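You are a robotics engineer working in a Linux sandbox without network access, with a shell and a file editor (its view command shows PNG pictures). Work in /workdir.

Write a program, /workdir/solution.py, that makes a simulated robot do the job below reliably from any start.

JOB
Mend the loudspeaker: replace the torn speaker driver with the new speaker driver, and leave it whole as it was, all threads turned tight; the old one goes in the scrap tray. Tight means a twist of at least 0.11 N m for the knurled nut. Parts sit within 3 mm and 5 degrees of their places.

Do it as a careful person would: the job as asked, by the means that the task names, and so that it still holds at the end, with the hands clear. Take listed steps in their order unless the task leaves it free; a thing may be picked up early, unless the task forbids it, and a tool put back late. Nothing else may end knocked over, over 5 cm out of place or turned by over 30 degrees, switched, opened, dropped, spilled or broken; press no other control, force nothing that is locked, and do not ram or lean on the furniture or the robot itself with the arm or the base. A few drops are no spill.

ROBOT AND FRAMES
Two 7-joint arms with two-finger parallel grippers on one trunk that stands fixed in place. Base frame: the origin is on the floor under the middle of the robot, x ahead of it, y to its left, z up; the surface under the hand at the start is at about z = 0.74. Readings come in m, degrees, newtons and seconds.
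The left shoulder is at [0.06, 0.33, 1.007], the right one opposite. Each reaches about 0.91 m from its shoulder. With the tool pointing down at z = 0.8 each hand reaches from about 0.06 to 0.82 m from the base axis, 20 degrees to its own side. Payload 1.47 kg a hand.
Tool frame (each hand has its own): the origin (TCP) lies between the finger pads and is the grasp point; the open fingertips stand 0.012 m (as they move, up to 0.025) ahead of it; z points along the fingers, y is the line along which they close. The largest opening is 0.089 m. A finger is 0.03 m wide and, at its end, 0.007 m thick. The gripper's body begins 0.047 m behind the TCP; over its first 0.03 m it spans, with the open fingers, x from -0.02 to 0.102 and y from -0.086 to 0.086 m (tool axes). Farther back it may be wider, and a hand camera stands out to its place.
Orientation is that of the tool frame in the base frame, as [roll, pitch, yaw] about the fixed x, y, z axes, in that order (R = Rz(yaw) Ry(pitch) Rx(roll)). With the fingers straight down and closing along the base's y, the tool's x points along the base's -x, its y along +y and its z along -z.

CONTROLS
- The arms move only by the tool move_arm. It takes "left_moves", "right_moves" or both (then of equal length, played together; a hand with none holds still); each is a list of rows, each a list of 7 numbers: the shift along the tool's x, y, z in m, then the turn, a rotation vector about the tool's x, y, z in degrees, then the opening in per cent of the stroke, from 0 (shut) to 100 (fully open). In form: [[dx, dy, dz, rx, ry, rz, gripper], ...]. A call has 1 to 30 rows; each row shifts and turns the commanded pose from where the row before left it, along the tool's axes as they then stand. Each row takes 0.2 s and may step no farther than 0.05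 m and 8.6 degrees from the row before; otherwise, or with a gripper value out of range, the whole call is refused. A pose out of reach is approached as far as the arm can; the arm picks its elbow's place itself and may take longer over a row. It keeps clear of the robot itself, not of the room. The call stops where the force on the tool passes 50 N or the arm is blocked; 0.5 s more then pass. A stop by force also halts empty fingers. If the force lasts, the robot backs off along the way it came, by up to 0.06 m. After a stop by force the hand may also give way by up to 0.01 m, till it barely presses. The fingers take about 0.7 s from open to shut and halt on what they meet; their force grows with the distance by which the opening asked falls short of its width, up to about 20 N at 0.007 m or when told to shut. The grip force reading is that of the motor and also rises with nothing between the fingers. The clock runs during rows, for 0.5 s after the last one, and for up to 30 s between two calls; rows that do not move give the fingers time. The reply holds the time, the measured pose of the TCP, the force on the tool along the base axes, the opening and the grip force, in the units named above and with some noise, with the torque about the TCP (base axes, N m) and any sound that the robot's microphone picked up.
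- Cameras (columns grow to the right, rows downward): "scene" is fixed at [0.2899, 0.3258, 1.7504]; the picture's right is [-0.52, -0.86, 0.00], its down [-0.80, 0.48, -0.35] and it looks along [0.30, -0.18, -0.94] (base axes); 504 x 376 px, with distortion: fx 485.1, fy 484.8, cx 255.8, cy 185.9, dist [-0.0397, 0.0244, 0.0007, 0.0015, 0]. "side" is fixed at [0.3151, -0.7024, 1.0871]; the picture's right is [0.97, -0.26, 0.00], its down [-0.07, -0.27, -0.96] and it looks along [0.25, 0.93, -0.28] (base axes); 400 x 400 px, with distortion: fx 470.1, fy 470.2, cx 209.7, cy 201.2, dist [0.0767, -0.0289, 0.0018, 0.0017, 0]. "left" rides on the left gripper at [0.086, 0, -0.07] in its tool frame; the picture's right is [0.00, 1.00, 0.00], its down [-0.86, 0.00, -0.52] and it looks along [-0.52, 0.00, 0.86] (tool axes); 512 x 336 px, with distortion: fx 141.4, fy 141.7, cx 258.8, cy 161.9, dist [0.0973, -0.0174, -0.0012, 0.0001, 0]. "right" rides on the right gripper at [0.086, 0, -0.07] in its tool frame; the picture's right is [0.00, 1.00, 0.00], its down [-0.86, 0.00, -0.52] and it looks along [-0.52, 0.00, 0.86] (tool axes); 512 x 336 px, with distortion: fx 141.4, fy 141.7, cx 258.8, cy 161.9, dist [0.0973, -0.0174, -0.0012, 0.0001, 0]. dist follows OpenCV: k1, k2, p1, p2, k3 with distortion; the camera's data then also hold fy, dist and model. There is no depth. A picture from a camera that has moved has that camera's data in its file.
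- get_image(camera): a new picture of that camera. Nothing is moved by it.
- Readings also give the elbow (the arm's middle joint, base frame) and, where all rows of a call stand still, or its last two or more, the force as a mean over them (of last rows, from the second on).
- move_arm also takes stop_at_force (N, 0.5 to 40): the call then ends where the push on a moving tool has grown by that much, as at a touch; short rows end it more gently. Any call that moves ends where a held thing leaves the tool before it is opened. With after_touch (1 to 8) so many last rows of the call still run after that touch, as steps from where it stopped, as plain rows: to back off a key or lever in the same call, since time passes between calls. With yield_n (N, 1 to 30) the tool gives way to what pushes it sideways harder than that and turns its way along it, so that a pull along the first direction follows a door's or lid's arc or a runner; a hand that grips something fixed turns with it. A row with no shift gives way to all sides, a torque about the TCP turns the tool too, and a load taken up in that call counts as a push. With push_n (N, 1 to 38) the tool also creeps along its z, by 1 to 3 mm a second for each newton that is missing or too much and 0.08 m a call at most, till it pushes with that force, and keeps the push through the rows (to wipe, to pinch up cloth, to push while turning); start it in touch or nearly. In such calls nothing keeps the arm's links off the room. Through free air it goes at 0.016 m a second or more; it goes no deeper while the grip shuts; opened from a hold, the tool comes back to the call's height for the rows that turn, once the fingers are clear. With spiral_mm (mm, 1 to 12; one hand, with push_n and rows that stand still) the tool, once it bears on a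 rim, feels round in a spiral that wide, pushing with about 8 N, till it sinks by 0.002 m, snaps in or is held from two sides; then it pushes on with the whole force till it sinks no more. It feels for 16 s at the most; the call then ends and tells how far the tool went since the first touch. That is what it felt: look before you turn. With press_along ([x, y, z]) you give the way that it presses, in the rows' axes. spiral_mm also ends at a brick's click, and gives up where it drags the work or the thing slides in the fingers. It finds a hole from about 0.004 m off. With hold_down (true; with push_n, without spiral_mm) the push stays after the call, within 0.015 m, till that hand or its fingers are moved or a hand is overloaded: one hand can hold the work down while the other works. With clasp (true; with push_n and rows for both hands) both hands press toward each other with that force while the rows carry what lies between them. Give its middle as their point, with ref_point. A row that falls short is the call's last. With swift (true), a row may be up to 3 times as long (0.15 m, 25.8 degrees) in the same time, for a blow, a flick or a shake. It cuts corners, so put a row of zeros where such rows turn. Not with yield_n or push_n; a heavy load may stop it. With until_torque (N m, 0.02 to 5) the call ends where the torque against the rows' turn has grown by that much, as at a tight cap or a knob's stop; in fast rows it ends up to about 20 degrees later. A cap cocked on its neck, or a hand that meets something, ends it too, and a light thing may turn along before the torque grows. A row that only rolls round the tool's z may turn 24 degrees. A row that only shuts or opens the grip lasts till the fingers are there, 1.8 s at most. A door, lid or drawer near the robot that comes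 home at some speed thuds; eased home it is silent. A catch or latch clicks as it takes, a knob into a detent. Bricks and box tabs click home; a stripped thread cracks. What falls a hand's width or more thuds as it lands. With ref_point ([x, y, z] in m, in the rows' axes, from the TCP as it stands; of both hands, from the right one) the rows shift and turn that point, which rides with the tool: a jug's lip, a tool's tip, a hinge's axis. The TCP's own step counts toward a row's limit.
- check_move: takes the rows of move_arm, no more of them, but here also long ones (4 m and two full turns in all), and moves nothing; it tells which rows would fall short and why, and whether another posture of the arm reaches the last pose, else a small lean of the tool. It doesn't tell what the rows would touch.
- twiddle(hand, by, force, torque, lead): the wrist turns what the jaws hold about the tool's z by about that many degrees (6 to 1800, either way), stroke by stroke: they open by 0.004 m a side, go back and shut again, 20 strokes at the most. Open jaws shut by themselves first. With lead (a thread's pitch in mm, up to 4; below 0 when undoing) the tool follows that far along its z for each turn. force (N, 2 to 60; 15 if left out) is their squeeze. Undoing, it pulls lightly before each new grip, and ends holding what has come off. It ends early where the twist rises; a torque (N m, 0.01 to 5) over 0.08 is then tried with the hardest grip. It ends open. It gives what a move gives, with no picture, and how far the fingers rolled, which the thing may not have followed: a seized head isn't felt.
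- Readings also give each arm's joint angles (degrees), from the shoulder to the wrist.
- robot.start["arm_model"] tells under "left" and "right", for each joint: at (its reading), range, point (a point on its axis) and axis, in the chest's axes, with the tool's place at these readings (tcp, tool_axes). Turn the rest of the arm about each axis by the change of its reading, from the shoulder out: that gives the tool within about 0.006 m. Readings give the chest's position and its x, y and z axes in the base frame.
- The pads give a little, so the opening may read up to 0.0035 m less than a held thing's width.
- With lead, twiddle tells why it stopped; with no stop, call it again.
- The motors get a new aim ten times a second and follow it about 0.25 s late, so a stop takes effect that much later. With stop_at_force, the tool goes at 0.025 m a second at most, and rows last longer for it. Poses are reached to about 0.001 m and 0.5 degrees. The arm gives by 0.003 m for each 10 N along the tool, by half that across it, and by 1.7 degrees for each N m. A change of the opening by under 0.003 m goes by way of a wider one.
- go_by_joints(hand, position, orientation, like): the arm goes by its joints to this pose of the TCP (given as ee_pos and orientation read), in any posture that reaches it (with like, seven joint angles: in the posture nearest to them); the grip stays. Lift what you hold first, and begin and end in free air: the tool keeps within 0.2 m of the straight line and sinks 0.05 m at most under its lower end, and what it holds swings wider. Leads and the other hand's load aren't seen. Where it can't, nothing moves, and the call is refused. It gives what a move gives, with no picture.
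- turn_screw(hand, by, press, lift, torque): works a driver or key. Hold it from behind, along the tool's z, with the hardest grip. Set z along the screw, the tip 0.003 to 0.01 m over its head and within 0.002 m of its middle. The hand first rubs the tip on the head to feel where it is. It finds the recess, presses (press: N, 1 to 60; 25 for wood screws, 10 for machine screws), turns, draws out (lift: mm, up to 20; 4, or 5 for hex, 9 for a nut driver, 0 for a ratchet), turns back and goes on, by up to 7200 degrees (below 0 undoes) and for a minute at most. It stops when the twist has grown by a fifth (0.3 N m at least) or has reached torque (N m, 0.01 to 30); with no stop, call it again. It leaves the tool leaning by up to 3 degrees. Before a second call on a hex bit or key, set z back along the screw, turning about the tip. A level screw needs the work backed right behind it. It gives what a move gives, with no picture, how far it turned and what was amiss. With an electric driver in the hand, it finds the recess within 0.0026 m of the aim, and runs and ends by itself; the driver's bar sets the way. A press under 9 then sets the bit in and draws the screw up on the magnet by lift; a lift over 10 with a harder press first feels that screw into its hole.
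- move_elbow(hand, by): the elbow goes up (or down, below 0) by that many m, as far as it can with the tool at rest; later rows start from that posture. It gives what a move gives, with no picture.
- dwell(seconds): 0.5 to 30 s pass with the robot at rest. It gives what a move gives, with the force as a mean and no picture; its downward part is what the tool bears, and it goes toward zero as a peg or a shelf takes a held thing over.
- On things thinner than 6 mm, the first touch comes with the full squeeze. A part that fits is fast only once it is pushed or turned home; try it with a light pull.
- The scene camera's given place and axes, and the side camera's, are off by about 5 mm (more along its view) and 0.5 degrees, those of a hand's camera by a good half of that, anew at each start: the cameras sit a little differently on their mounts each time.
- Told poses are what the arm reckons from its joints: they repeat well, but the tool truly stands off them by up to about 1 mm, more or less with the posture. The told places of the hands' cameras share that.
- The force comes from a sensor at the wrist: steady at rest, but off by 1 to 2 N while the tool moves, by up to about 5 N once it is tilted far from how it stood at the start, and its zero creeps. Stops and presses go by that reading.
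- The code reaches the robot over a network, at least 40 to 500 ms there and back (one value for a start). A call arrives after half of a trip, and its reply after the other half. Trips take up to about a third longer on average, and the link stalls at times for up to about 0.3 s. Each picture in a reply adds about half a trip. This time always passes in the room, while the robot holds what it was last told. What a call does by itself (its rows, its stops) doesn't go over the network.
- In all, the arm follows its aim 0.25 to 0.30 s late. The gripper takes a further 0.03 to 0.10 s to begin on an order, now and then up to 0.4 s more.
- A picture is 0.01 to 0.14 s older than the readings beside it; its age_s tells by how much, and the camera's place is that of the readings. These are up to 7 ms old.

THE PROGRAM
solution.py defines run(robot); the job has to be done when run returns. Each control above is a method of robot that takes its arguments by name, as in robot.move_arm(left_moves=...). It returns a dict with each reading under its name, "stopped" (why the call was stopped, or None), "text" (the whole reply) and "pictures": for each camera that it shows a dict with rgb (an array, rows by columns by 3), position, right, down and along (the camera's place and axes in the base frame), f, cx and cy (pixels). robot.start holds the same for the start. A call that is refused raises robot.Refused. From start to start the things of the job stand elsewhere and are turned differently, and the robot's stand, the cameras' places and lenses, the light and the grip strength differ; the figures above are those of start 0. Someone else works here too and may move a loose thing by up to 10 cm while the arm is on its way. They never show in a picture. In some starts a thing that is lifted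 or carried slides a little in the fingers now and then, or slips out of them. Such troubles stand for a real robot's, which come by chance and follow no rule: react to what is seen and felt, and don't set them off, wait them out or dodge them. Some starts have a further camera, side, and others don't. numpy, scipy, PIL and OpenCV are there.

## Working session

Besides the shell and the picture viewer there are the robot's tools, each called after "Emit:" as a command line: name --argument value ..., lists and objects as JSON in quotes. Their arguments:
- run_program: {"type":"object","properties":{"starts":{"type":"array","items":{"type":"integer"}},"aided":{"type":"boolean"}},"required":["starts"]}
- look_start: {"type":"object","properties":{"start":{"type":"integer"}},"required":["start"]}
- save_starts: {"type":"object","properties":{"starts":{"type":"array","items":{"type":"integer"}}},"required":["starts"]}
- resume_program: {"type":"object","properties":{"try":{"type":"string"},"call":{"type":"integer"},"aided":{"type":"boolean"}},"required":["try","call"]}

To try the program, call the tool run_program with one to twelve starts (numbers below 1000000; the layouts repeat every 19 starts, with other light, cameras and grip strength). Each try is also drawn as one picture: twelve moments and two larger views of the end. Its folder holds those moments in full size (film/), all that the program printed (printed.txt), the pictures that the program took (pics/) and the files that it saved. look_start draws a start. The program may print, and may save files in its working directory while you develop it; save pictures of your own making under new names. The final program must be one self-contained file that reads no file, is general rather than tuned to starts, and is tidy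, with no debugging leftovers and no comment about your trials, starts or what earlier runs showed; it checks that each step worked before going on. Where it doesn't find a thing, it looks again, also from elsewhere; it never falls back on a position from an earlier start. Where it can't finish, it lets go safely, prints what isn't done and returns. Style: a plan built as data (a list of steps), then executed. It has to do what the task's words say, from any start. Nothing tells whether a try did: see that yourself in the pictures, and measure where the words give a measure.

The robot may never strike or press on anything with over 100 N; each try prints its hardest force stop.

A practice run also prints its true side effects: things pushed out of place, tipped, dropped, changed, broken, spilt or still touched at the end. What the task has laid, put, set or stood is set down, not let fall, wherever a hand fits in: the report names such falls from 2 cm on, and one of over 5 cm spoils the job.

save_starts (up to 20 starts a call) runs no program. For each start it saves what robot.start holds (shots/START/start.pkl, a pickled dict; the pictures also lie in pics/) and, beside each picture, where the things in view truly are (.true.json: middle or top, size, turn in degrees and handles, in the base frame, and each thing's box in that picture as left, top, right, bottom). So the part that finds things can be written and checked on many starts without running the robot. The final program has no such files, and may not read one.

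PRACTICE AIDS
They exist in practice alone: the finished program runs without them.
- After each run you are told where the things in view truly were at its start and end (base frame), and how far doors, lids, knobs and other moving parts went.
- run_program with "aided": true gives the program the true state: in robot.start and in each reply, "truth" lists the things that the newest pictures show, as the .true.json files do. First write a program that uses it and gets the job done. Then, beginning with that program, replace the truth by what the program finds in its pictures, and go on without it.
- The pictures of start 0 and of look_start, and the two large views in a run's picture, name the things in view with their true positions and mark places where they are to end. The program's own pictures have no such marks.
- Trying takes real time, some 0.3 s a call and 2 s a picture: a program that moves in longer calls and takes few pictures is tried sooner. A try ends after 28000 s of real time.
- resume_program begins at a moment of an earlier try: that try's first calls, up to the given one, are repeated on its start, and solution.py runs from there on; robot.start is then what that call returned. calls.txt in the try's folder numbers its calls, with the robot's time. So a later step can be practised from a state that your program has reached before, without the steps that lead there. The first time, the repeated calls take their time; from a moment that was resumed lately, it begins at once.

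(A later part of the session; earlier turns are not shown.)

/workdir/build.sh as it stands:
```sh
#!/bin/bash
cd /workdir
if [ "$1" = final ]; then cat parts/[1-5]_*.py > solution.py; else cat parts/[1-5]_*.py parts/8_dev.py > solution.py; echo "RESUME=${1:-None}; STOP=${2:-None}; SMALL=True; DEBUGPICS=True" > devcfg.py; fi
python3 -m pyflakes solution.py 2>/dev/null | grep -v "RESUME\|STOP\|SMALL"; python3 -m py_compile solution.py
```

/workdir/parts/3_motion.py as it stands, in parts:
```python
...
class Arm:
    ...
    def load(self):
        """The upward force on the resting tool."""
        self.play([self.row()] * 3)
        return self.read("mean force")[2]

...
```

View /workdir/runs/042_start66/film.png

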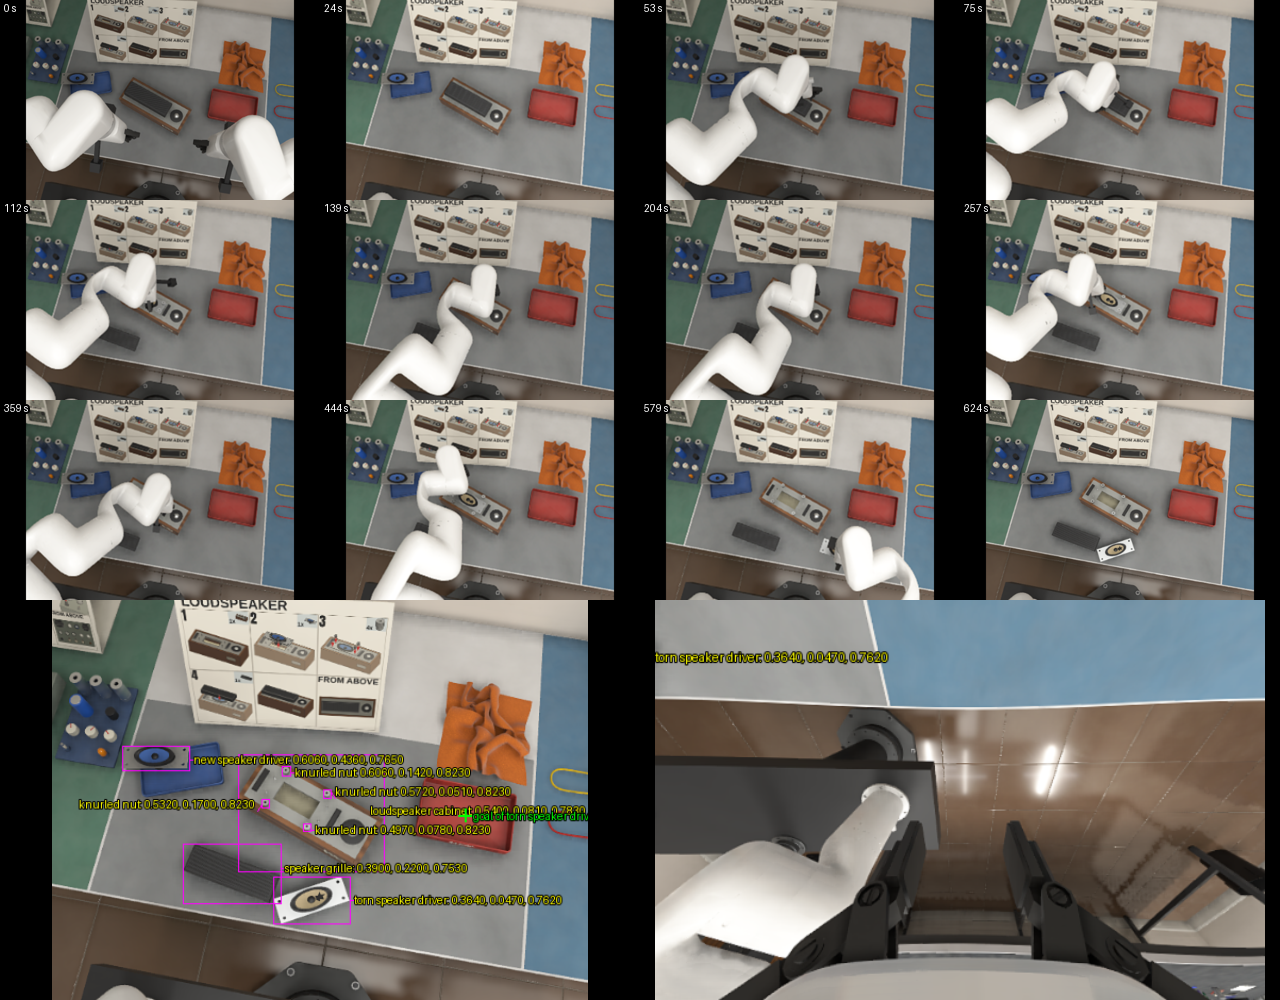

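```bash
cd /workdir && cat parts/8_dev.py | head -80; cat lc.py; ./build.sh None 8
```

```text
# ======== development only
import pickle, sys, os, traceback
np.set_printoptions(precision=4, suppress=True, linewidth=200)
exec(open('/workdir/devcfg.py').read())
_n=[0]; TRUTH={}; LOG=open('log.txt','w'); CALLS=[0]
def log(*a): print(*a,file=LOG,flush=True)
def note_truth(rep):
    names={}
    for t in rep.get('truth') or []: names.setdefault(t['name'],[]).append(t)
    TRUTH.update(names); return names
def brief(names): return ' '.join(f"{k.split()[0] if 'driver' in k else k.split()[-1]}:{[(t['centre'],t['yaw'],t['tilt']) for t in v]}".replace(', ',',') for k,v in names.items() if any(w in k for w in('nut','driver','grille','cabinet')))
class Spy:
    def __init__(s,r):
        s.r=r; s.start=r.start; s.Refused=r.Refused
        dummy={k:[0,0,1.] for k in('position','right','down','along')}
        if RESUME: s.start=dict(r.start,pictures={'left':dummy,'right':dummy})
    def __getattr__(s,name):
        def call(**kw):
            rep=getattr(s.r,name)(**kw); CALLS[0]+=1; names=note_truth(rep)
            f=sys._getframe(1); st=[]
            while f and len(st)<9:
                if f.f_code.co_name not in('play','run','move','dev_look','wrapped'): st.append(f.f_code.co_name)
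                if f.f_code.co_name=='run': break
                f=f.f_back
            st='<'.join(st[:3])
            if name=='get_image':
                _n[0]+=1; s.last=rep; log(CALLS[0],'PIC',_n[0],kw['camera'],st,brief(names))
                if kw['camera']=='scene': pickle.dump(dict(pic=rep['pictures']['scene'],pose=None,width=None,side='scene',truth=dict(TRUTH),mount=None),open(f'v{_n[0]:03d}_scene.pkl','wb'))
            else:
                h=kw.get('hand') or ('left' if 'left_moves' in kw else 'right')
                extra=[l for l in rep['text'].split('\n') if not l.startswith(('left_','right_','chest','time','stops so far','left joints','right joints','stopped in'))]
                log(CALLS[0],rep['time'],h[0],st,{k:v for k,v in kw.items() if k in('stop_at_force','until_torque','push_n')} or '',rep[h+'_ee_pos'],rep[h+'_orientation'],'F',rep.get(h+'_mean force') or rep[h+'_contact_force'],'T',rep[h+'_ft_torque'][2],'w',rep[h+'_grip_width'],rep[h+'_grip_force'],(rep['stopped'] or '')[10:120].replace('(left hand): ','').replace('the force on the tool changed by as much as was asked','TOUCH').split(';')[0],extra or '')
            return rep
        return call
_look=Arm.look
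def dev_look(self):
    v=_look(self); picture=dict(self.robot.last['pictures'][self.side],told=dict((k,self.robot.last['pictures'][self.side][k]) for k in('position','right','down','along')),position=v.position,right=v.axes[0],down=v.axes[1],along=v.axes[2])
    pickle.dump(dict(pic=picture,pose=self.pose(),width=self.read('grip_width'),side=self.side,truth=dict(TRUTH),mount=self.mount.copy(),places=dict(JOB[0].places)),open(f'v{_n[0]:03d}_{self.side}.pkl','wb'))
    return v
Arm.look=dev_look; JOB=[None]
def spy_on(name,fmt):
    inner=globals()[name]
    def wrapped(*a,**k):
        r=inner(*a,**k); log('    ',name,fmt(a,k,r)); return r
    globals()[name]=wrapped
spy_on('refine',lambda a,k,r:f"{a[1].name} {r.place} tilt {r.tilt:.1f} share {r.share:.2f}"+(f" mount {a[0][0].mount}" if k.get('calibrate') else ''))
spy_on("search",lambda a,k,r:f"{a[1].name} "+" ".join(f"{p} {s:.2f}" for p,s in r[:2]))
spy_on("find_bore",lambda a,k,r:f"{r} off {r is not None and 1000*(r-a[1])[:2]}"); spy_on("standing_nuts",lambda a,k,r:str(r))
def state(job):
    return dict(job={k:v for k,v in job.__dict__.items() if k not in('robot','arms','arm','views','cabinet_look','seen_as','astray','carried')},look=[CABINET,OPEN_CABINET,CLOSED_CABINET].index(job.cabinet_look) if False else [job.cabinet_look is t for t in(CLOSED_CABINET,OPEN_CABINET,CABINET)].index(True),views=[v.__dict__ for v in job.views],arm=job.arms.index(job.arm),arms=[{k:v for k,v in a.__dict__.items() if k!='robot'} for a in job.arms])
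_run=run; _Job=Job; _init=Job.__init__
def dev_init(job,robot):
    _init(job,robot); JOB[0]=job
    if RESUME:
        S=pickle.load(open(f'/workdir/runs/{RESUME[0]}/state{RESUME[1]:02d}.pkl','rb')); job.__dict__.update(S['job']); job.arm=job.arms[S['arm']]; job.cabinet_look=(CLOSED_CABINET,OPEN_CABINET,CABINET)[S['look']]
        for a,d in zip(job.arms,S['arms']): a.__dict__.update(d)
        job.views=[]
        for d in S['views']: v=View.__new__(View); v.__dict__.update(d); job.views.append(v)
        CALLS[0]=S['calls']
Job.__init__=dev_init
def dev_pics(job):
    if DEBUGPICS: job.arm.look(); job.robot.get_image(camera='scene')
def dev_step(k,step):
    def action(job,*a):
        if not os.path.exists(f'state{k:02d}.pkl'):
            S=state(job); S['calls']=CALLS[0]
            S['views']=[{**d,'maps':{n:m.astype(np.float32) for n,m in d['maps'].items() if n in('light','neutral') or k<1}} for d in S['views']] if SMALL else S['views']
            pickle.dump(S,open(f'state{k:02d}.pkl','wb'))
        log('=====',k,step.what,'after call',CALLS[0])
        try: return step.action(job,*a)
        except Exception as e:
            log('!!!!!',repr(e)); dev_pics(job); log(traceback.format_exc(limit=-3) if not isinstance(e,Setback) else ''); raise
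    return step._replace(action=action)
PLAN[:]=[dev_step(k,s) for k,s in enumerate(PLAN)][(RESUME[1] if RESUME else 0):STOP]
def run(robot):
    note_truth(robot.start)
    try: _run(Spy(robot))
    except Exception as e: log(traceback.format_exc()); print('CRASH',repr(e)[:200])
import sys,re
# compact log: lc.py RUN from to
run,a,b=sys.argv[1],int(sys.argv[2]),int(sys.argv[3]); keep=sys.argv[4] if len(sys.argv)>4 else 'nut|cabinet'
cur=0
for l in open(f'/workdir/runs/{run}/log.txt'):
    m=re.match(r'(\d+) ',l)
    if m: cur=int(m.group(1))
    if a<=cur<=b and l.strip():
        l=l.rstrip()
        if ' PIC ' in l:
            h=l.split()[:3]; print(' '.join(h),' '.join(w for w in l.split()[5:] if re.match(keep,w)).replace('0.','.'))
        elif m:
            l=re.sub(r'^(\d+) [\d.]+ ',r'\1 ',l); l=re.sub(r"\{'(\w+)': ([\d.]+)\}",lambda m:m.group(1)[:4]+m.group(2)[:5],l)
            l=re.sub(r'\[-?1(79|80)\.\d, -?0\.[0-4], ([-\d.]+)\]',r'y\2',l); l=re.sub(r'(\w+<\w+)<\w+',r'\1',l)
            print(re.sub(r' +',' ',l.replace(', ',',').replace('0.','.') if False else l.replace(', ',','))[:170])
        else: print(re.sub(r' +',' ',l)[:120])
```

Emit:
run_program --starts '[66,64]' --aided true

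```text
start 66: the program ran to its end; ended at 571 s after 321 calls; force stops 0; side effects: none; picture: runs/043_start66/film.png
truly, at the start (base frame, m): loudspeaker cabinet middle [0.54, 0.08, 0.783], turned -110.0 degrees; new speaker driver middle [0.606, 0.436, 0.765], turned -80.0 degrees; speaker grille middle [0.551, 0.11, 0.828], turned -110.0 degrees; speaker scrap top [0.597, -0.245, 0.744], turned -92.0 degrees; scrap tray middle [0.597, -0.245, 0.754], turned -92.0 degrees
truly, at the end (base frame, m): loudspeaker cabinet middle [0.54, 0.081, 0.783], turned -110.0 degrees; new speaker driver middle [0.606, 0.436, 0.765], turned -80.0 degrees; knurled nut middle [0.531, 0.17, 0.823], turned -176.0 degrees; knurled nut middle [0.606, 0.142, 0.823], turned -115.0 degrees; knurled nut middle [0.498, 0.079, 0.823], turned -114.0 degrees; knurled nut middle [0.572, 0.052, 0.823], turned -90.0 degrees; speaker grille middle [0.39, 0.22, 0.753], turned 80.0 degrees; torn speaker driver middle [0.595, -0.245, 0.765], turned -92.0 degrees; speaker scrap top [0.597, -0.245, 0.744], turned -92.0 degrees; scrap tray middle [0.597, -0.245, 0.754], turned -92.0 degrees; red loom middle [0.62, -0.486, 0.743]; screen cloth middle [0.809, -0.272, 0.753], its own corners [[0.691, -0.376, 0.741], [0.902, -0.376, 0.741], [0.919, -0.179, 0.744], [0.701, -0.174, 0.742]], 43% lying open; yellow loom middle [0.72, -0.486, 0.743]; red plug middle [0.597, -0.568, 0.745], turned -85.0 degrees; red plug middle [0.643, -0.568, 0.745], turned -95.0 degrees
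The loudspeaker is mended.

start 64: the program ran to its end; ended at 652 s after 382 calls; force stops 0; side effects: none; picture: runs/043_start64/film.png
truly, at the start (base frame, m): loudspeaker cabinet middle [0.55, 0.23, 0.783], turned -120.0 degrees; new speaker driver middle [0.753, 0.416, 0.761], turned 136.0 degrees; speaker grille middle [0.566, 0.257, 0.828], turned -120.0 degrees; speaker scrap top [0.698, -0.047, 0.744], turned -87.0 degrees; spares tray middle [0.661, 0.521, 0.747], turned -106.0 degrees; scrap tray middle [0.698, -0.047, 0.754], turned -87.0 degrees; pilot bulb middle [0.7, 0.71, 0.765], turned -90.0 degrees
truly, at the end (base frame, m): loudspeaker cabinet middle [0.55, 0.23, 0.783], turned -120.0 degrees; new speaker driver middle [0.753, 0.416, 0.761], turned 136.0 degrees; knurled nut middle [0.555, 0.319, 0.823], turned -146.0 degrees; knurled nut middle [0.625, 0.28, 0.823], turned 117.0 degrees; knurled nut middle [0.507, 0.235, 0.823], turned -146.0 degrees; knurled nut middle [0.576, 0.195, 0.823], turned 145.0 degrees; speaker grille middle [0.5, 0.475, 0.753], turned -100.0 degrees; torn speaker driver middle [0.701, -0.048, 0.765], turned 93.0 degrees; speaker scrap top [0.698, -0.047, 0.744], turned -87.0 degrees; scrap tray middle [0.698, -0.047, 0.754], turned -87.0 degrees; screen cloth middle [0.909, -0.122, 0.753], its own corners [[0.791, -0.226, 0.741], [1.002, -0.226, 0.741], [1.019, -0.029, 0.744], [0.801, -0.024, 0.742]], 43% lying open; red loom middle [0.72, -0.336, 0.743]; yellow loom middle [0.82, -0.336, 0.743]; red plug middle [0.697, -0.418, 0.745], turned -85.0 degrees; red plug middle [0.743, -0.418, 0.745], turned -95.0 degrees; loudspeaker leaflet middle [0.936, 0.267, 0.873], turned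 -90.0 degrees
Setback while trying to put the torn driver in the scrap tray: the torn driver is not in the fingers.
The loudspeaker is mended.
```

```bash
cd /workdir; sed -n 295,346p runs/042_start66/calls.txt | awk '{printf "%s:%s:%s  ", $1,$2,$4} END{print ""}'; ls runs/042_start66/pics | tail -12; ls runs/042_start66/film; grep -n "=====\|!!!!!" runs/043_start66/log.txt | tail -3; python3 lc.py 043_start66 283 321 'torn'
```

```text
295:536.2:get_image  296:537.3:move_arm  297:540.5:move_arm  298:542.3:move_arm  299:543.9:move_arm  300:545.2:move_arm  301:546.6:move_arm  302:547.9:move_arm  303:549.7:move_arm  304:550.9:move_arm  305:553.7:move_arm  306:554.9:move_arm  307:556.5:move_arm  308:558.8:move_arm  309:560.4:move_arm  310:562.1:go_by_joints  311:563.2:move_arm  312:566.1:move_arm  313:567.2:move_arm  314:569.0:move_arm  315:569.9:move_arm  316:571.0:move_arm  317:572.6:move_arm  318:573.7:move_arm  319:576.6:move_arm  320:577.7:move_arm  321:579.3:move_arm  322:580.2:move_arm  323:581.5:move_arm  324:584.7:move_arm  325:585.8:move_arm  326:588.7:move_arm  327:590.0:move_arm  328:592.4:move_arm  329:594.1:move_arm  330:597.0:move_arm  331:597.9:move_arm  332:599.0:move_arm  333:601.9:move_arm  334:603.0:move_arm  335:604.6:move_arm  336:605.5:move_arm  337:607.8:move_arm  338:610.3:move_arm  339:611.7:go_by_joints  340:612.8:move_arm  341:615.7:move_arm  342:616.9:move_arm  343:618.4:move_arm  344:619.5:move_arm  345:621.4:move_arm  346:624.4:go_by_joints  
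263_left.json
263_left.png
306_left.json
306_left.png
311_left.json
311_left.png
331_right.json
331_right.png
336_right.json
336_right.png
341_right.json
341_right.png
00_0s.png
01_24s.png
02_53s.png
03_75s.png
04_112s.png
05_139s.png
06_204s.png
07_257s.png
08_359s.png
09_444s.png
10_579s.png
11_624s.png
215:===== 5 take nut 3 off after call 179
257:===== 6 take nut 4 off after call 219
301:===== 7 put the torn driver in the scrap tray after call 261
283 l lower<set_down stop2.5 [0.445,-0.1552,0.7926] y-110.2 F [-0.1,0.5,0.0] T 0.0 w 0.0521 28.1 row 15 TOUCH
284 l fingers<let_go [0.445,-0.1552,0.7926] y-110.2 F [-0.02,0.19,0.13] T 0.01 w 0.0704 0.0
285 l rise<let_go [0.4448,-0.1552,0.8434] y-110.2 F [0.2,0.1,0.5] T 0.0 w 0.0704 0.0
286 l rise<rest [0.4448,-0.1548,1.0321] y-110.2 F [-0.1,0.2,0.4] T -0.01 w 0.0704 0.0
287 l travel<rest [0.2496,0.55,1.0808] y0.2 F [0.3,0.2,0.4] T 0.0 w 0.0704 0.0
288 r travel<work_with [0.4201,-0.2495,0.9997] y0.0 F [-0.1,-1.0,-0.3] T 0.01 w 0.0887 0.0
289 r glide<hover [0.5615,-0.247,0.9196] y-2.1 F [-0.1,-0.8,-0.5] T 0.02 w 0.0887 0.1
290 r look<glance [0.5615,-0.247,0.9196] y-2.1 F [-0.15,-0.68,-0.38] T 0.02 w 0.0887 0.0
291 PIC 23 torn:[([.445,-.154,.762],-11.0,0)]
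 search scrap tray [ 0.5928 -0.248 0.74 87.7961] 1.00 [ 0.5928 -0.218 0.74 87.7961] 0.63
 refine scrap tray [ 0.5953 -0.2466 0.7443 87.9103] tilt 0.0 share 0.95
292 r fingers<take [0.5615,-0.247,0.9197] y-2.1 F [-0.15,-0.8,-0.25] T 0.01 w 0.076 0.0
293 r glide<hover [0.5614,-0.2465,0.9197] y-39.3 F [-0.2,-0.9,-0.4] T 0.01 w 0.076 0.0
294 r glide<hover [0.4071,-0.1415,0.9199] y-19.9 F [-0.4,-0.7,-0.2] T 0.01 w 0.076 0.1
295 r look<glance [0.4076,-0.1416,0.92] y-20.0 F [-0.23,-0.83,-0.31] T 0.01 w 0.076 0.1
296 PIC 24 torn:[([.445,-.154,.762],-11.0,0)]
 search torn driver [ 0.442 -0.155 0.77 -110. ] 0.61 [ 0.514 -0.059 0.77 -174. ] 0.48
 refine torn driver [ 0.4427 -0.1547 0.7734 -110.1209] tilt 0.0 share 0.95
297 r glide<hover [0.4076,-0.1415,0.9201] y73.8 F [0.1,-0.8,-0.4] T 0.02 w 0.076 0.0
298 r glide<hover [0.4425,-0.1548,0.8699] y69.9 F [-0.3,-1.0,-0.2] T 0.01 w 0.076 0.0
299 r lower<line_up stop4.0 [0.4426,-0.1544,0.8444] y69.9 F [-0.4,-0.5,-0.3] T 0.01 w 0.076 0.0
300 r look<line_up [0.4425,-0.1544,0.8448] y69.9 F [-0.29,-0.58,-0.2] T 0.0 w 0.076 0.0
301 PIC 25 torn:[([.445,-.154,.762],-11.0,0)]
 refine torn driver [ 0.4451 -0.1566 0.7743 -110.1663] tilt 0.0 share 0.99
302 r glide<take [0.4452,-0.1564,0.8448] y69.9 F [-0.3,-0.8,-0.5] T 0.01 w 0.076 0.1
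303 r lower<take stop4.0 [0.4455,-0.1559,0.7894] y69.9 F [-0.1,-1.0,-0.3] T 0.02 w 0.076 0.1
304 r fingers<take [0.4451,-0.1558,0.7896] y69.9 F [-0.44,-1.05,-0.31] T 0.02 w 0.0521 27.8
305 r rise<take [0.4452,-0.1563,0.8048] y69.9 F [-0.2,-0.7,-1.6] T 0.0 w 0.0521 27.8
306 r rise<carry [0.4453,-0.1563,0.9107] y69.9 F [-0.1,-1.0,-1.6] T 0.01 w 0.0521 27.6
307 r rise<hover [0.4454,-0.1561,0.9103] y69.9 F [-0.13,-1.05,-1.71] T 0.01 w 0.0521 27.1
308 r glide<hover [0.4454,-0.156,0.9103] y103.2 F [-0.1,-0.8,-1.9] T 0.02 w 0.0521 27.7
309 r glide<hover [0.5953,-0.2465,0.9104] y87.8 F [0.1,-0.7,-1.6] T 0.01 w 0.0521 27.7
310 r glide<set_down [0.5958,-0.2466,0.8404] y87.9 F [0.0,-1.0,-1.3] T 0.01 w 0.0521 28.0
311 r lower<set_down stop2.5 [0.5951,-0.2471,0.7937] y87.9 F [-0.2,-0.6,-0.3] T 0.02 w 0.0521 27.4 row 14 (right hand): TOUCH
312 r fingers<let_go [0.5951,-0.2471,0.7936] y87.9 F [-0.34,-0.66,-0.39] T 0.01 w 0.0704 0.0
313 r rise<let_go [0.5946,-0.2472,0.8443] y87.9 F [-0.5,-0.6,-0.5] T 0.01 w 0.0704 0.1
314 r rise<hover [0.5951,-0.2469,0.9098] y87.9 F [-0.2,-1.0,-0.1] T 0.02 w 0.0704 0.1
315 r glide<hover [0.595,-0.247,0.9099] y-3.3 F [0.0,-0.8,-0.3] T 0.01 w 0.0704 0.1
316 r glide<hover [0.555,-0.2453,0.9195] y-2.3 F [-0.3,-0.9,-0.6] T 0.02 w 0.0704 0.1
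317 r travel<hover [0.5554,-0.245,0.9206] y-2.3 F [-0.1,-1.2,-0.4] T 0.01 w 0.0704 0.1
318 r look<glance [0.5553,-0.2449,0.9203] y-2.3 F [-0.28,-1.03,-0.27] T 0.02 w 0.0704 0.1
319 PIC 26 torn:[([.595,-.245,.765],-92.0,0)]
 search scrap tray [ 0.5893 -0.2496 0.74 87.9103] 0.99 [ 0.5923 -0.2166 0.74 87.9103] 0.53
 refine scrap tray [ 0.5954 -0.2464 0.7447 87.9685] tilt 0.0 share 0.95
320 r look<glance [0.5553,-0.2449,0.9203] y-2.3 F [-0.22,-1.11,-0.22] T 0.02 w 0.0704 0.1
321 PIC 27 torn:[([.595,-.245,.765],-92.0,0)]
 search torn driver [ 0.5923 -0.2466 0.774 -96.0897] 0.65
 refine torn driver [ 0.5932 -0.2461 0.7786 -91.9621] tilt 0.0 share 0.96
```

```bash
cd /workdir && cat > solution.py <<'E'
import numpy as np
def show(r):
    print({k:v for k,v in r.items() if k.startswith('right_') or k in('stopped','time')})
    print([ (t['name'],t['centre'],t['yaw'],t['tilt']) for t in r.get('truth') or [] if 'torn' in t['name'] or 'scrap' in t['name']])
def run(robot):
    show(robot.start); print(robot.start['text'][-400:])
    show(robot.get_image(camera='right'))
    robot.get_image(camera='scene')
E
```

```text
(no output)
```

Emit:
resume_program --try "042_start66" --call 305 --aided true

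```text
start 66: the program crashed; ended at 554 s after 0 calls; force stops 0; side effects: speaker torn is still touched; picture: runs/044_start66/film.png
truly, at the start (base frame, m): loudspeaker cabinet middle [0.54, 0.08, 0.783], turned -110.0 degrees; new speaker driver middle [0.606, 0.436, 0.765], turned -80.0 degrees; speaker grille middle [0.551, 0.11, 0.828], turned -110.0 degrees; speaker scrap top [0.597, -0.245, 0.744], turned -92.0 degrees; scrap tray middle [0.597, -0.245, 0.754], turned -92.0 degrees
truly, at the end (base frame, m): loudspeaker cabinet middle [0.54, 0.081, 0.783], turned -110.0 degrees; new speaker driver middle [0.606, 0.436, 0.765], turned -80.0 degrees; knurled nut middle [0.532, 0.17, 0.823], turned -115.0 degrees; knurled nut middle [0.606, 0.142, 0.823], turned -102.0 degrees; knurled nut middle [0.497, 0.078, 0.823], turned -86.0 degrees; knurled nut middle [0.572, 0.051, 0.823], turned -98.0 degrees; speaker grille middle [0.39, 0.22, 0.753], turned 80.0 degrees; torn speaker driver middle [0.596, -0.244, 0.766], turned -93.0 degrees; speaker scrap top [0.597, -0.245, 0.744], turned -92.0 degrees; scrap tray middle [0.597, -0.245, 0.754], turned -92.0 degrees; screen cloth middle [0.809, -0.272, 0.753], its own corners [[0.691, -0.376, 0.741], [0.902, -0.376, 0.741], [0.919, -0.179, 0.744], [0.701, -0.174, 0.742]], 43% lying open; red loom middle [0.62, -0.486, 0.743]; yellow loom middle [0.72, -0.486, 0.743]; red plug middle [0.597, -0.568, 0.745], turned -85.0 degrees; red plug middle [0.643, -0.568, 0.745], turned -95.0 degrees; yellow plug middle [0.697, -0.568, 0.745], turned -76.0 degrees
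{'stopped': "stopped in row 11 (right hand): the force on the tool changed by as much as was asked; the commanded pose now lies on the row's line, as far along as the tool got", 'time': 553.7, 'right_ee_pos': [0.5954, -0.246, 0.805], 'right_orientation': [180.0, 0.0, 88.1], 'right_contact_force': [-0.3, -0.9, -0.5], 'right_ft_torque': [0.14, -0.05, 0.01], 'right_grip_width': 0.044, 'right_grip_force': 26.6, 'right_joint angles': [19.4, 26.3, -11.4, 110.9, 7.3, 43.6, -84.2], 'right_elbow': [0.2289, -0.281, 1.2472]}
Traceback (most recent call last):
  File "solution.py", line 6, in run
    show(robot.start); print(robot.start['text'][-400:])
    ~~~~^^^^^^^^^^^^^
  File "solution.py", line 4, in show
    print([ (t['name'],t['centre'],t['yaw'],t['tilt']) for t in r.get('truth') or [] if 'torn' in t['name'] or 'scrap' in t['name']])
                       ~^^^^^^^^^^
KeyError: 'centre'
```

```bash
cd /workdir && cat > solution.py <<'E'
def run(robot):
    r=robot.start
    print({k:v for k,v in r.items() if k in('stopped','time') or any(w in k for w in('ee_pos','width','torque','orient'))})
    for c in('left','right'): r=robot.get_image(camera=c)
    r=robot.get_image(camera='scene')
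    print([t for t in r.get('truth') or [] if 'torn' in t['name']])
E
sed -n 262,380p runs/042_start64/calls.txt | awk '{printf "%s:%.1f:%s ", $1,$2-p,substr($4,1,3); p=$2} END{print ""}'
```

```text
262:473.6:get 263:1.4:mov 264:1.1:mov 265:3.9:go_ 266:2.1:go_ 267:1.1:mov 268:1.5:mov 269:0.8:mov 270:0.1:get 271:1.7:mov 272:1.3:mov 273:0.8:mov 274:0.9:mov 275:0.1:get 276:1.0:mov 277:1.1:mov 278:2.7:mov 279:2.2:mov 280:1.6:mov 281:1.5:mov 282:1.3:mov 283:1.5:mov 284:2.3:mov 285:1.0:mov 286:3.5:mov 287:1.1:mov 288:1.1:mov 289:1.6:mov 290:2.6:go_ 291:2.1:go_ 292:2.6:mov 293:1.7:mov 294:0.1:get 295:1.6:mov 296:1.9:mov 297:1.9:mov 298:1.6:mov 299:0.1:get 300:1.0:mov 301:3.4:mov 302:1.6:mov 303:1.6:mov 304:1.4:mov 305:0.9:mov 306:2.0:mov 307:2.5:mov 308:1.9:mov 309:2.4:mov 310:2.5:mov 311:2.1:mov 312:0.9:mov 313:2.5:mov 314:2.2:mov 315:1.2:mov 316:3.2:mov 317:1.9:mov 318:1.1:mov 319:1.1:mov 320:1.5:mov 321:4.1:go_ 322:2.1:go_ 323:1.0:mov 324:2.1:mov 325:1.6:mov 326:0.1:get 327:1.3:mov 328:2.2:go_ 329:2.1:go_ 330:3.2:mov 331:0.9:mov 332:0.1:get 333:2.1:mov 334:1.5:mov 335:0.8:mov 336:0.1:get 337:1.3:mov 338:0.8:mov 339:0.2:get 340:1.8:mov 341:1.2:mov 342:1.9:mov 343:0.9:mov 344:0.1:get 345:1.2:mov 346:1.4:mov 347:1.1:mov 348:0.9:mov 349:0.1:get 350:1.7:mov 351:1.0:mov 352:1.9:mov 353:0.9:mov 354:0.1:get 355:1.2:mov 356:1.4:mov 357:1.1:mov 358:0.9:mov 359:0.1:get 360:1.7:mov 361:1.2:mov 362:1.9:mov 363:0.8:mov 364:0.1:get 365:1.3:mov 366:1.6:mov 367:1.1:mov 368:0.8:mov 369:0.1:get 370:1.7:mov 371:1.2:mov 372:1.9:mov 373:0.8:mov 374:0.1:get 375:1.2:mov 376:1.6:mov 377:1.1:mov 378:1.2:go_ 379:0.9:mov 380:0.1:get 
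```

Emit:
resume_program --try "042_start66" --call 299 --aided true

```text
start 66: the program ran to its end; ended at 545 s after 3 calls; force stops 0; side effects: speaker torn is still touched; picture: runs/045_start66/film.png
truly, at the start (base frame, m): loudspeaker cabinet middle [0.54, 0.08, 0.783], turned -110.0 degrees; new speaker driver middle [0.606, 0.436, 0.765], turned -80.0 degrees; speaker grille middle [0.551, 0.11, 0.828], turned -110.0 degrees; speaker scrap top [0.597, -0.245, 0.744], turned -92.0 degrees; scrap tray middle [0.597, -0.245, 0.754], turned -92.0 degrees
truly, at the end (base frame, m): loudspeaker cabinet middle [0.54, 0.081, 0.783], turned -110.0 degrees; new speaker driver middle [0.606, 0.436, 0.765], turned -80.0 degrees; knurled nut middle [0.532, 0.17, 0.823], turned -115.0 degrees; knurled nut middle [0.606, 0.142, 0.823], turned -102.0 degrees; knurled nut middle [0.497, 0.078, 0.823], turned -86.0 degrees; knurled nut middle [0.572, 0.051, 0.823], turned -98.0 degrees; speaker grille middle [0.39, 0.22, 0.753], turned 80.0 degrees; torn speaker driver middle [0.445, -0.155, 0.776], turned -109.0 degrees; speaker scrap top [0.597, -0.245, 0.744], turned -92.0 degrees; scrap tray middle [0.597, -0.245, 0.754], turned -92.0 degrees; red loom middle [0.62, -0.486, 0.743]; screen cloth middle [0.809, -0.272, 0.753], its own corners [[0.691, -0.376, 0.741], [0.902, -0.376, 0.741], [0.919, -0.179, 0.744], [0.701, -0.174, 0.742]], 43% lying open; yellow loom middle [0.72, -0.486, 0.743]; red plug middle [0.597, -0.568, 0.745], turned -85.0 degrees
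{'stopped': None, 'time': 543.9, 'left_ee_pos': [0.2501, 0.5497, 1.0809], 'left_orientation': [179.9, 0.0, -0.1], 'left_ft_torque': [0.0, 0.06, 0.01], 'left_grip_width': 0.0623, 'right_ee_pos': [0.4442, -0.1573, 0.8046], 'right_orientation': [179.9, -0.1, 70.4], 'right_ft_torque': [0.15, -0.06, 0.01], 'right_grip_width': 0.0521}
[{'name': 'torn speaker driver', 'centre': [0.445, -0.155, 0.776], 'size': [0.144, 0.052, 0.043], 'yaw': -109.0, 'tilt': 1, 'foot_top_z': [0.754, 0.798]}]
```

Emit:
resume_program --try "042_start64" --call 311 --aided true

```text
start 64: the program ran to its end; ended at 554 s after 3 calls; force stops 0; side effects: speaker torn is still touched; picture: runs/046_start64/film.png
truly, at the start (base frame, m): loudspeaker cabinet middle [0.55, 0.23, 0.783], turned -120.0 degrees; new speaker driver middle [0.753, 0.416, 0.761], turned 136.0 degrees; speaker grille middle [0.566, 0.257, 0.828], turned -120.0 degrees; speaker scrap top [0.698, -0.047, 0.744], turned -87.0 degrees; spares tray middle [0.661, 0.521, 0.747], turned -106.0 degrees; scrap tray middle [0.698, -0.047, 0.754], turned -87.0 degrees; pilot bulb middle [0.7, 0.71, 0.765], turned -90.0 degrees
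truly, at the end (base frame, m): loudspeaker cabinet middle [0.549, 0.23, 0.783], turned -120.0 degrees; new speaker driver middle [0.753, 0.416, 0.761], turned 136.0 degrees; knurled nut middle [0.556, 0.32, 0.823], turned -145.0 degrees; knurled nut middle [0.624, 0.28, 0.823], turned -144.0 degrees; knurled nut middle [0.507, 0.235, 0.823], turned -145.0 degrees; knurled nut middle [0.575, 0.197, 0.823], turned -144.0 degrees; speaker grille middle [0.495, 0.464, 0.753], turned -90.0 degrees; torn speaker driver middle [0.703, -0.118, 0.898], turned -87.0 degrees; speaker scrap top [0.698, -0.049, 0.744], turned -87.0 degrees; scrap tray middle [0.698, -0.049, 0.754], turned -87.0 degrees; screen cloth middle [0.909, -0.122, 0.753], its own corners [[0.791, -0.226, 0.741], [1.002, -0.226, 0.741], [1.019, -0.029, 0.744], [0.801, -0.024, 0.742]], 43% lying open; red loom middle [0.72, -0.336, 0.743]; yellow loom middle [0.82, -0.336, 0.743]; loudspeaker leaflet middle [0.936, 0.267, 0.873], turned -90.0 degrees; red plug middle [0.697, -0.418, 0.745], turned -85.0 degrees; red plug middle [0.743, -0.418, 0.745], turned -95.0 degrees
{'stopped': None, 'time': 553.4, 'left_ee_pos': [0.2497, 0.5498, 1.0806], 'left_orientation': [-179.9, -0.2, 0.0], 'left_ft_torque': [0.05, 0.03, 0.01], 'left_grip_width': 0.0704, 'right_ee_pos': [0.6987, -0.0461, 0.9104], 'right_orientation': [179.9, 0.0, 93.0], 'right_ft_torque': [0.06, 0.1, -0.01], 'right_grip_width': 0.0521}
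[{'name': 'torn speaker driver', 'centre': [0.703, -0.118, 0.898], 'size': [0.144, 0.052, 0.043], 'yaw': -87.0, 'tilt': 12, 'foot_top_z': [0.862, 0.933]}]
```

```bash
cd /workdir && sed -n 240,326p runs/042_start64/calls.txt | awk '{printf "%s:%.0f:%s ", $1,$2,substr($4,1,3)} END{print ""}'; ls runs/042_start64/pics | grep png | awk -F_ '$1>270 && $1<420' | tr '\n' ' '; ls runs/042_start64/film
```

```text
240:443:mov 241:444:mov 242:446:mov 243:447:mov 244:448:mov 245:449:mov 246:452:mov 247:453:mov 248:456:mov 249:457:mov 250:458:mov 251:459:mov 252:461:go_ 253:464:go_ 254:466:mov 255:467:mov 256:468:mov 257:468:get 258:469:mov 259:470:mov 260:473:mov 261:474:mov 262:474:get 263:475:mov 264:476:mov 265:480:go_ 266:482:go_ 267:483:mov 268:485:mov 269:486:mov 270:486:get 271:487:mov 272:489:mov 273:489:mov 274:490:mov 275:490:get 276:491:mov 277:492:mov 278:495:mov 279:497:mov 280:499:mov 281:500:mov 282:502:mov 283:503:mov 284:506:mov 285:507:mov 286:510:mov 287:511:mov 288:512:mov 289:514:mov 290:516:go_ 291:519:go_ 292:521:mov 293:523:mov 294:523:get 295:525:mov 296:526:mov 297:528:mov 298:530:mov 299:530:get 300:531:mov 301:534:mov 302:536:mov 303:538:mov 304:539:mov 305:540:mov 306:542:mov 307:544:mov 308:546:mov 309:549:mov 310:551:mov 311:553:mov 312:554:mov 313:557:mov 314:559:mov 315:560:mov 316:563:mov 317:565:mov 318:566:mov 319:568:mov 320:569:mov 321:573:go_ 322:575:go_ 323:576:mov 324:578:mov 325:580:mov 326:580:get 
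299_right.png 305_right.png 313_left.png 318_left.png 338_right.png 344_right.png 372_left.png 379_right.png 383_right.png 386_right.png 391_right.png 396_right.png 401_right.png 407_right.png 412_right.png 417_right.png 00_0s.png
01_47s.png
02_83s.png
03_133s.png
04_218s.png
05_341s.png
06_473s.png
07_650s.png
08_802s.png
09_990s.png
10_1158s.png
11_1411s.png
```

```bash
cd /workdir/runs/042_start64/pics && python3 -c "
import cv2,numpy as np,json
n=['299_right','305_right','313_left','318_left','338_right','344_right']
im=[cv2.imread(k+'.png') for k in n]
for k,i in zip(n,im):
    cv2.putText(i,k,(5,20),0,0.6,(0,255,255),2); j=json.load(open(k+'.json')); print(k,np.round(j['position'],3),np.round(j['right'],2))
cv2.imwrite('/workdir/m64.png',np.vstack([np.hstack(im[0:2]),np.hstack(im[2:4]),np.hstack(im[4:6])]))"
```

```text
299_right [ 0.735 -0.042  0.99 ] [ 0.04 -1.   -0.  ]
305_right [0.552 0.166 1.036] [-0.51 -0.86 -0.  ]
313_left [0.608 0.236 1.036] [-0.51 -0.86 -0.  ]
318_left [0.609 0.333 0.961] [ 0.86 -0.5  -0.  ]
338_right [0.56  0.005 0.991] [ 0.64 -0.76 -0.  ]
344_right [ 0.581 -0.088  0.916] [-0.77 -0.64  0.  ]
```

View /workdir/m64.png

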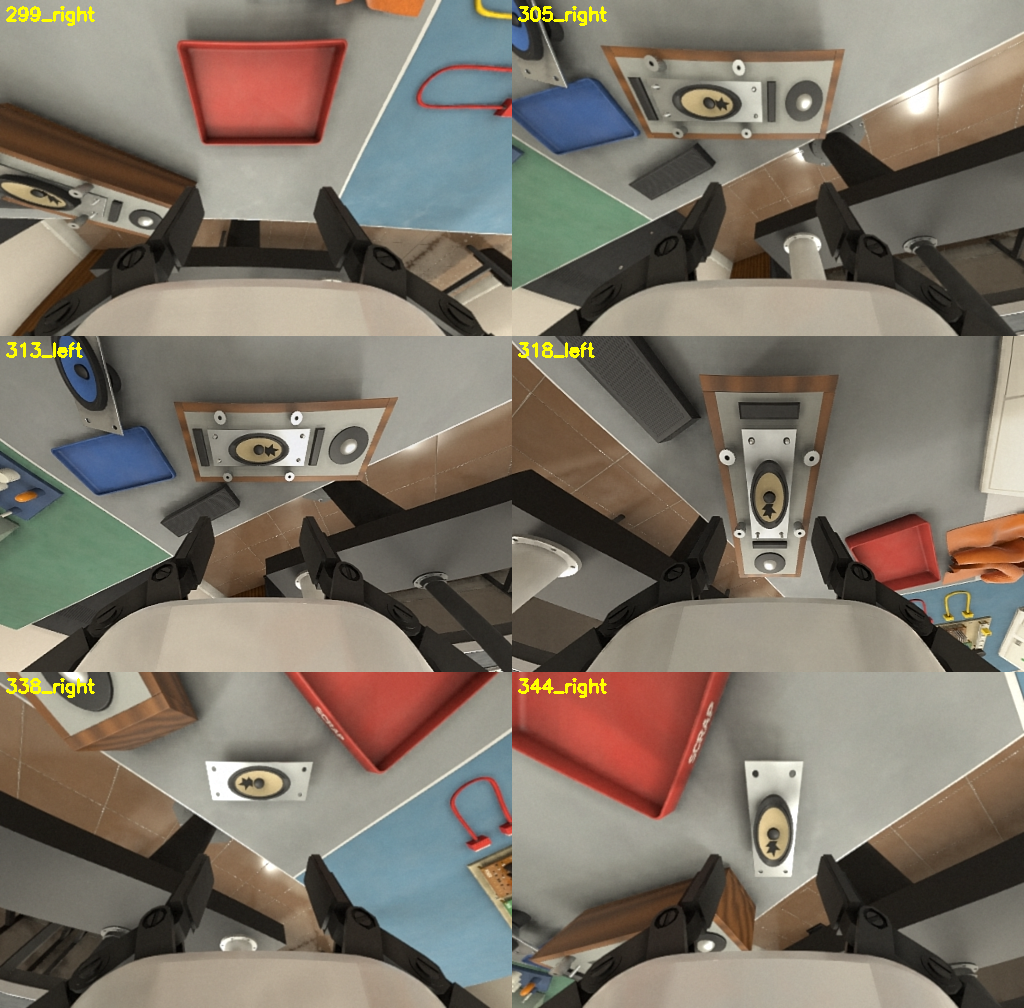

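```bash
cd /workdir && grep -n '!!!!!' runs/043_start64/log.txt; N=$(grep -B1 '!!!!!' runs/043_start64/log.txt | head -1 | cut -d' ' -f1); python3 lc.py 043_start64 $((N-14)) $((N+4)) 'torn'
```

```text
365:!!!!! Setback('the torn driver is not in the fingers')
300 l rise<let_go [0.5297,-0.0249,0.843] y-50.1 F [0.0,-0.5,0.2] T -0.02 w 0.0704 0.0
301 l rise<rest [0.5302,-0.025,1.0295] y-50.1 F [0.0,0.0,0.3] T -0.01 w 0.0704 0.0
302 l travel<rest [0.2497,0.5501,1.0807] y0.0 F [-0.1,-0.3,-0.1] T 0.0 w 0.0704 0.1
303 r travel<work_with [0.4203,-0.2493,1.0003] y0.0 F [0.0,0.2,0.8] T -0.03 w 0.076 0.0
304 r glide<hover [0.499,-0.0501,0.9198] y39.9 F [0.2,0.2,0.4] T -0.02 w 0.076 0.2
305 r look<glance [0.4993,-0.0507,0.9201] y39.8 F [0.09,0.19,0.43] T -0.02 w 0.076 0.1
306 PIC 25 torn:[([.53,-.024,.762],13.0,0)]
 search torn driver [ 0.533 -0.022 0.77 -230. ] 0.56 [ 0.512 0.092 0.77 -206. ] 0.31
 refine torn driver [ 0.5313 -0.0214 0.7703 129.7623] tilt 0.0 share 0.95
307 r glide<hover [0.4996,-0.0514,0.9201] y-51.1 F [-0.1,0.4,0.1] T -0.02 w 0.076 0.1
308 r glide<hover [0.5314,-0.0209,0.8704] y-50.2 F [0.1,0.3,1.1] T -0.02 w 0.076 0.1
309 r lower<line_up stop4.0 [0.5306,-0.0213,0.8447] y-50.3 F [0.1,0.2,0.6] T -0.02 w 0.076 0.1
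310 r look<line_up [0.5307,-0.0213,0.845] y-50.3 F [0.02,0.32,0.66] T -0.03 w 0.076 0.1
311 PIC 26 torn:[([.53,-.024,.762],13.0,0)]
 refine torn driver [ 0.5316 -0.0251 0.7707 129.6344] tilt 0.0 share 0.99
312 r glide<take [0.5306,-0.024,0.8448] y-50.3 F [0.2,0.4,0.7] T -0.02 w 0.076 0.1
313 r lower<take stop4.0 [0.5308,-0.0236,0.7866] y-50.3 F [-0.1,0.4,0.9] T -0.02 w 0.076 0.0
314 r fingers<take [0.5306,-0.0239,0.7857] y-50.3 F [0.02,0.38,0.74] T -0.02 w 0.0 15.5
!!!!! Setback('the torn driver is not in the fingers')
315 l look<dev_pics [0.2502,0.5499,1.0806] y0.0 F [0.09,-0.24,0.25] T 0.0 w 0.0704 0.0
316 PIC 27 torn:[([.466,-.086,.761],132.0,0)]
317 PIC 28 torn:[([.466,-.086,.761],132.0,0)]
318 r fingers<empty_hands [0.5306,-0.0239,0.7858] y-50.3 F [-0.03,0.33,0.72] T -0.02 w 0.0121 0.0
```

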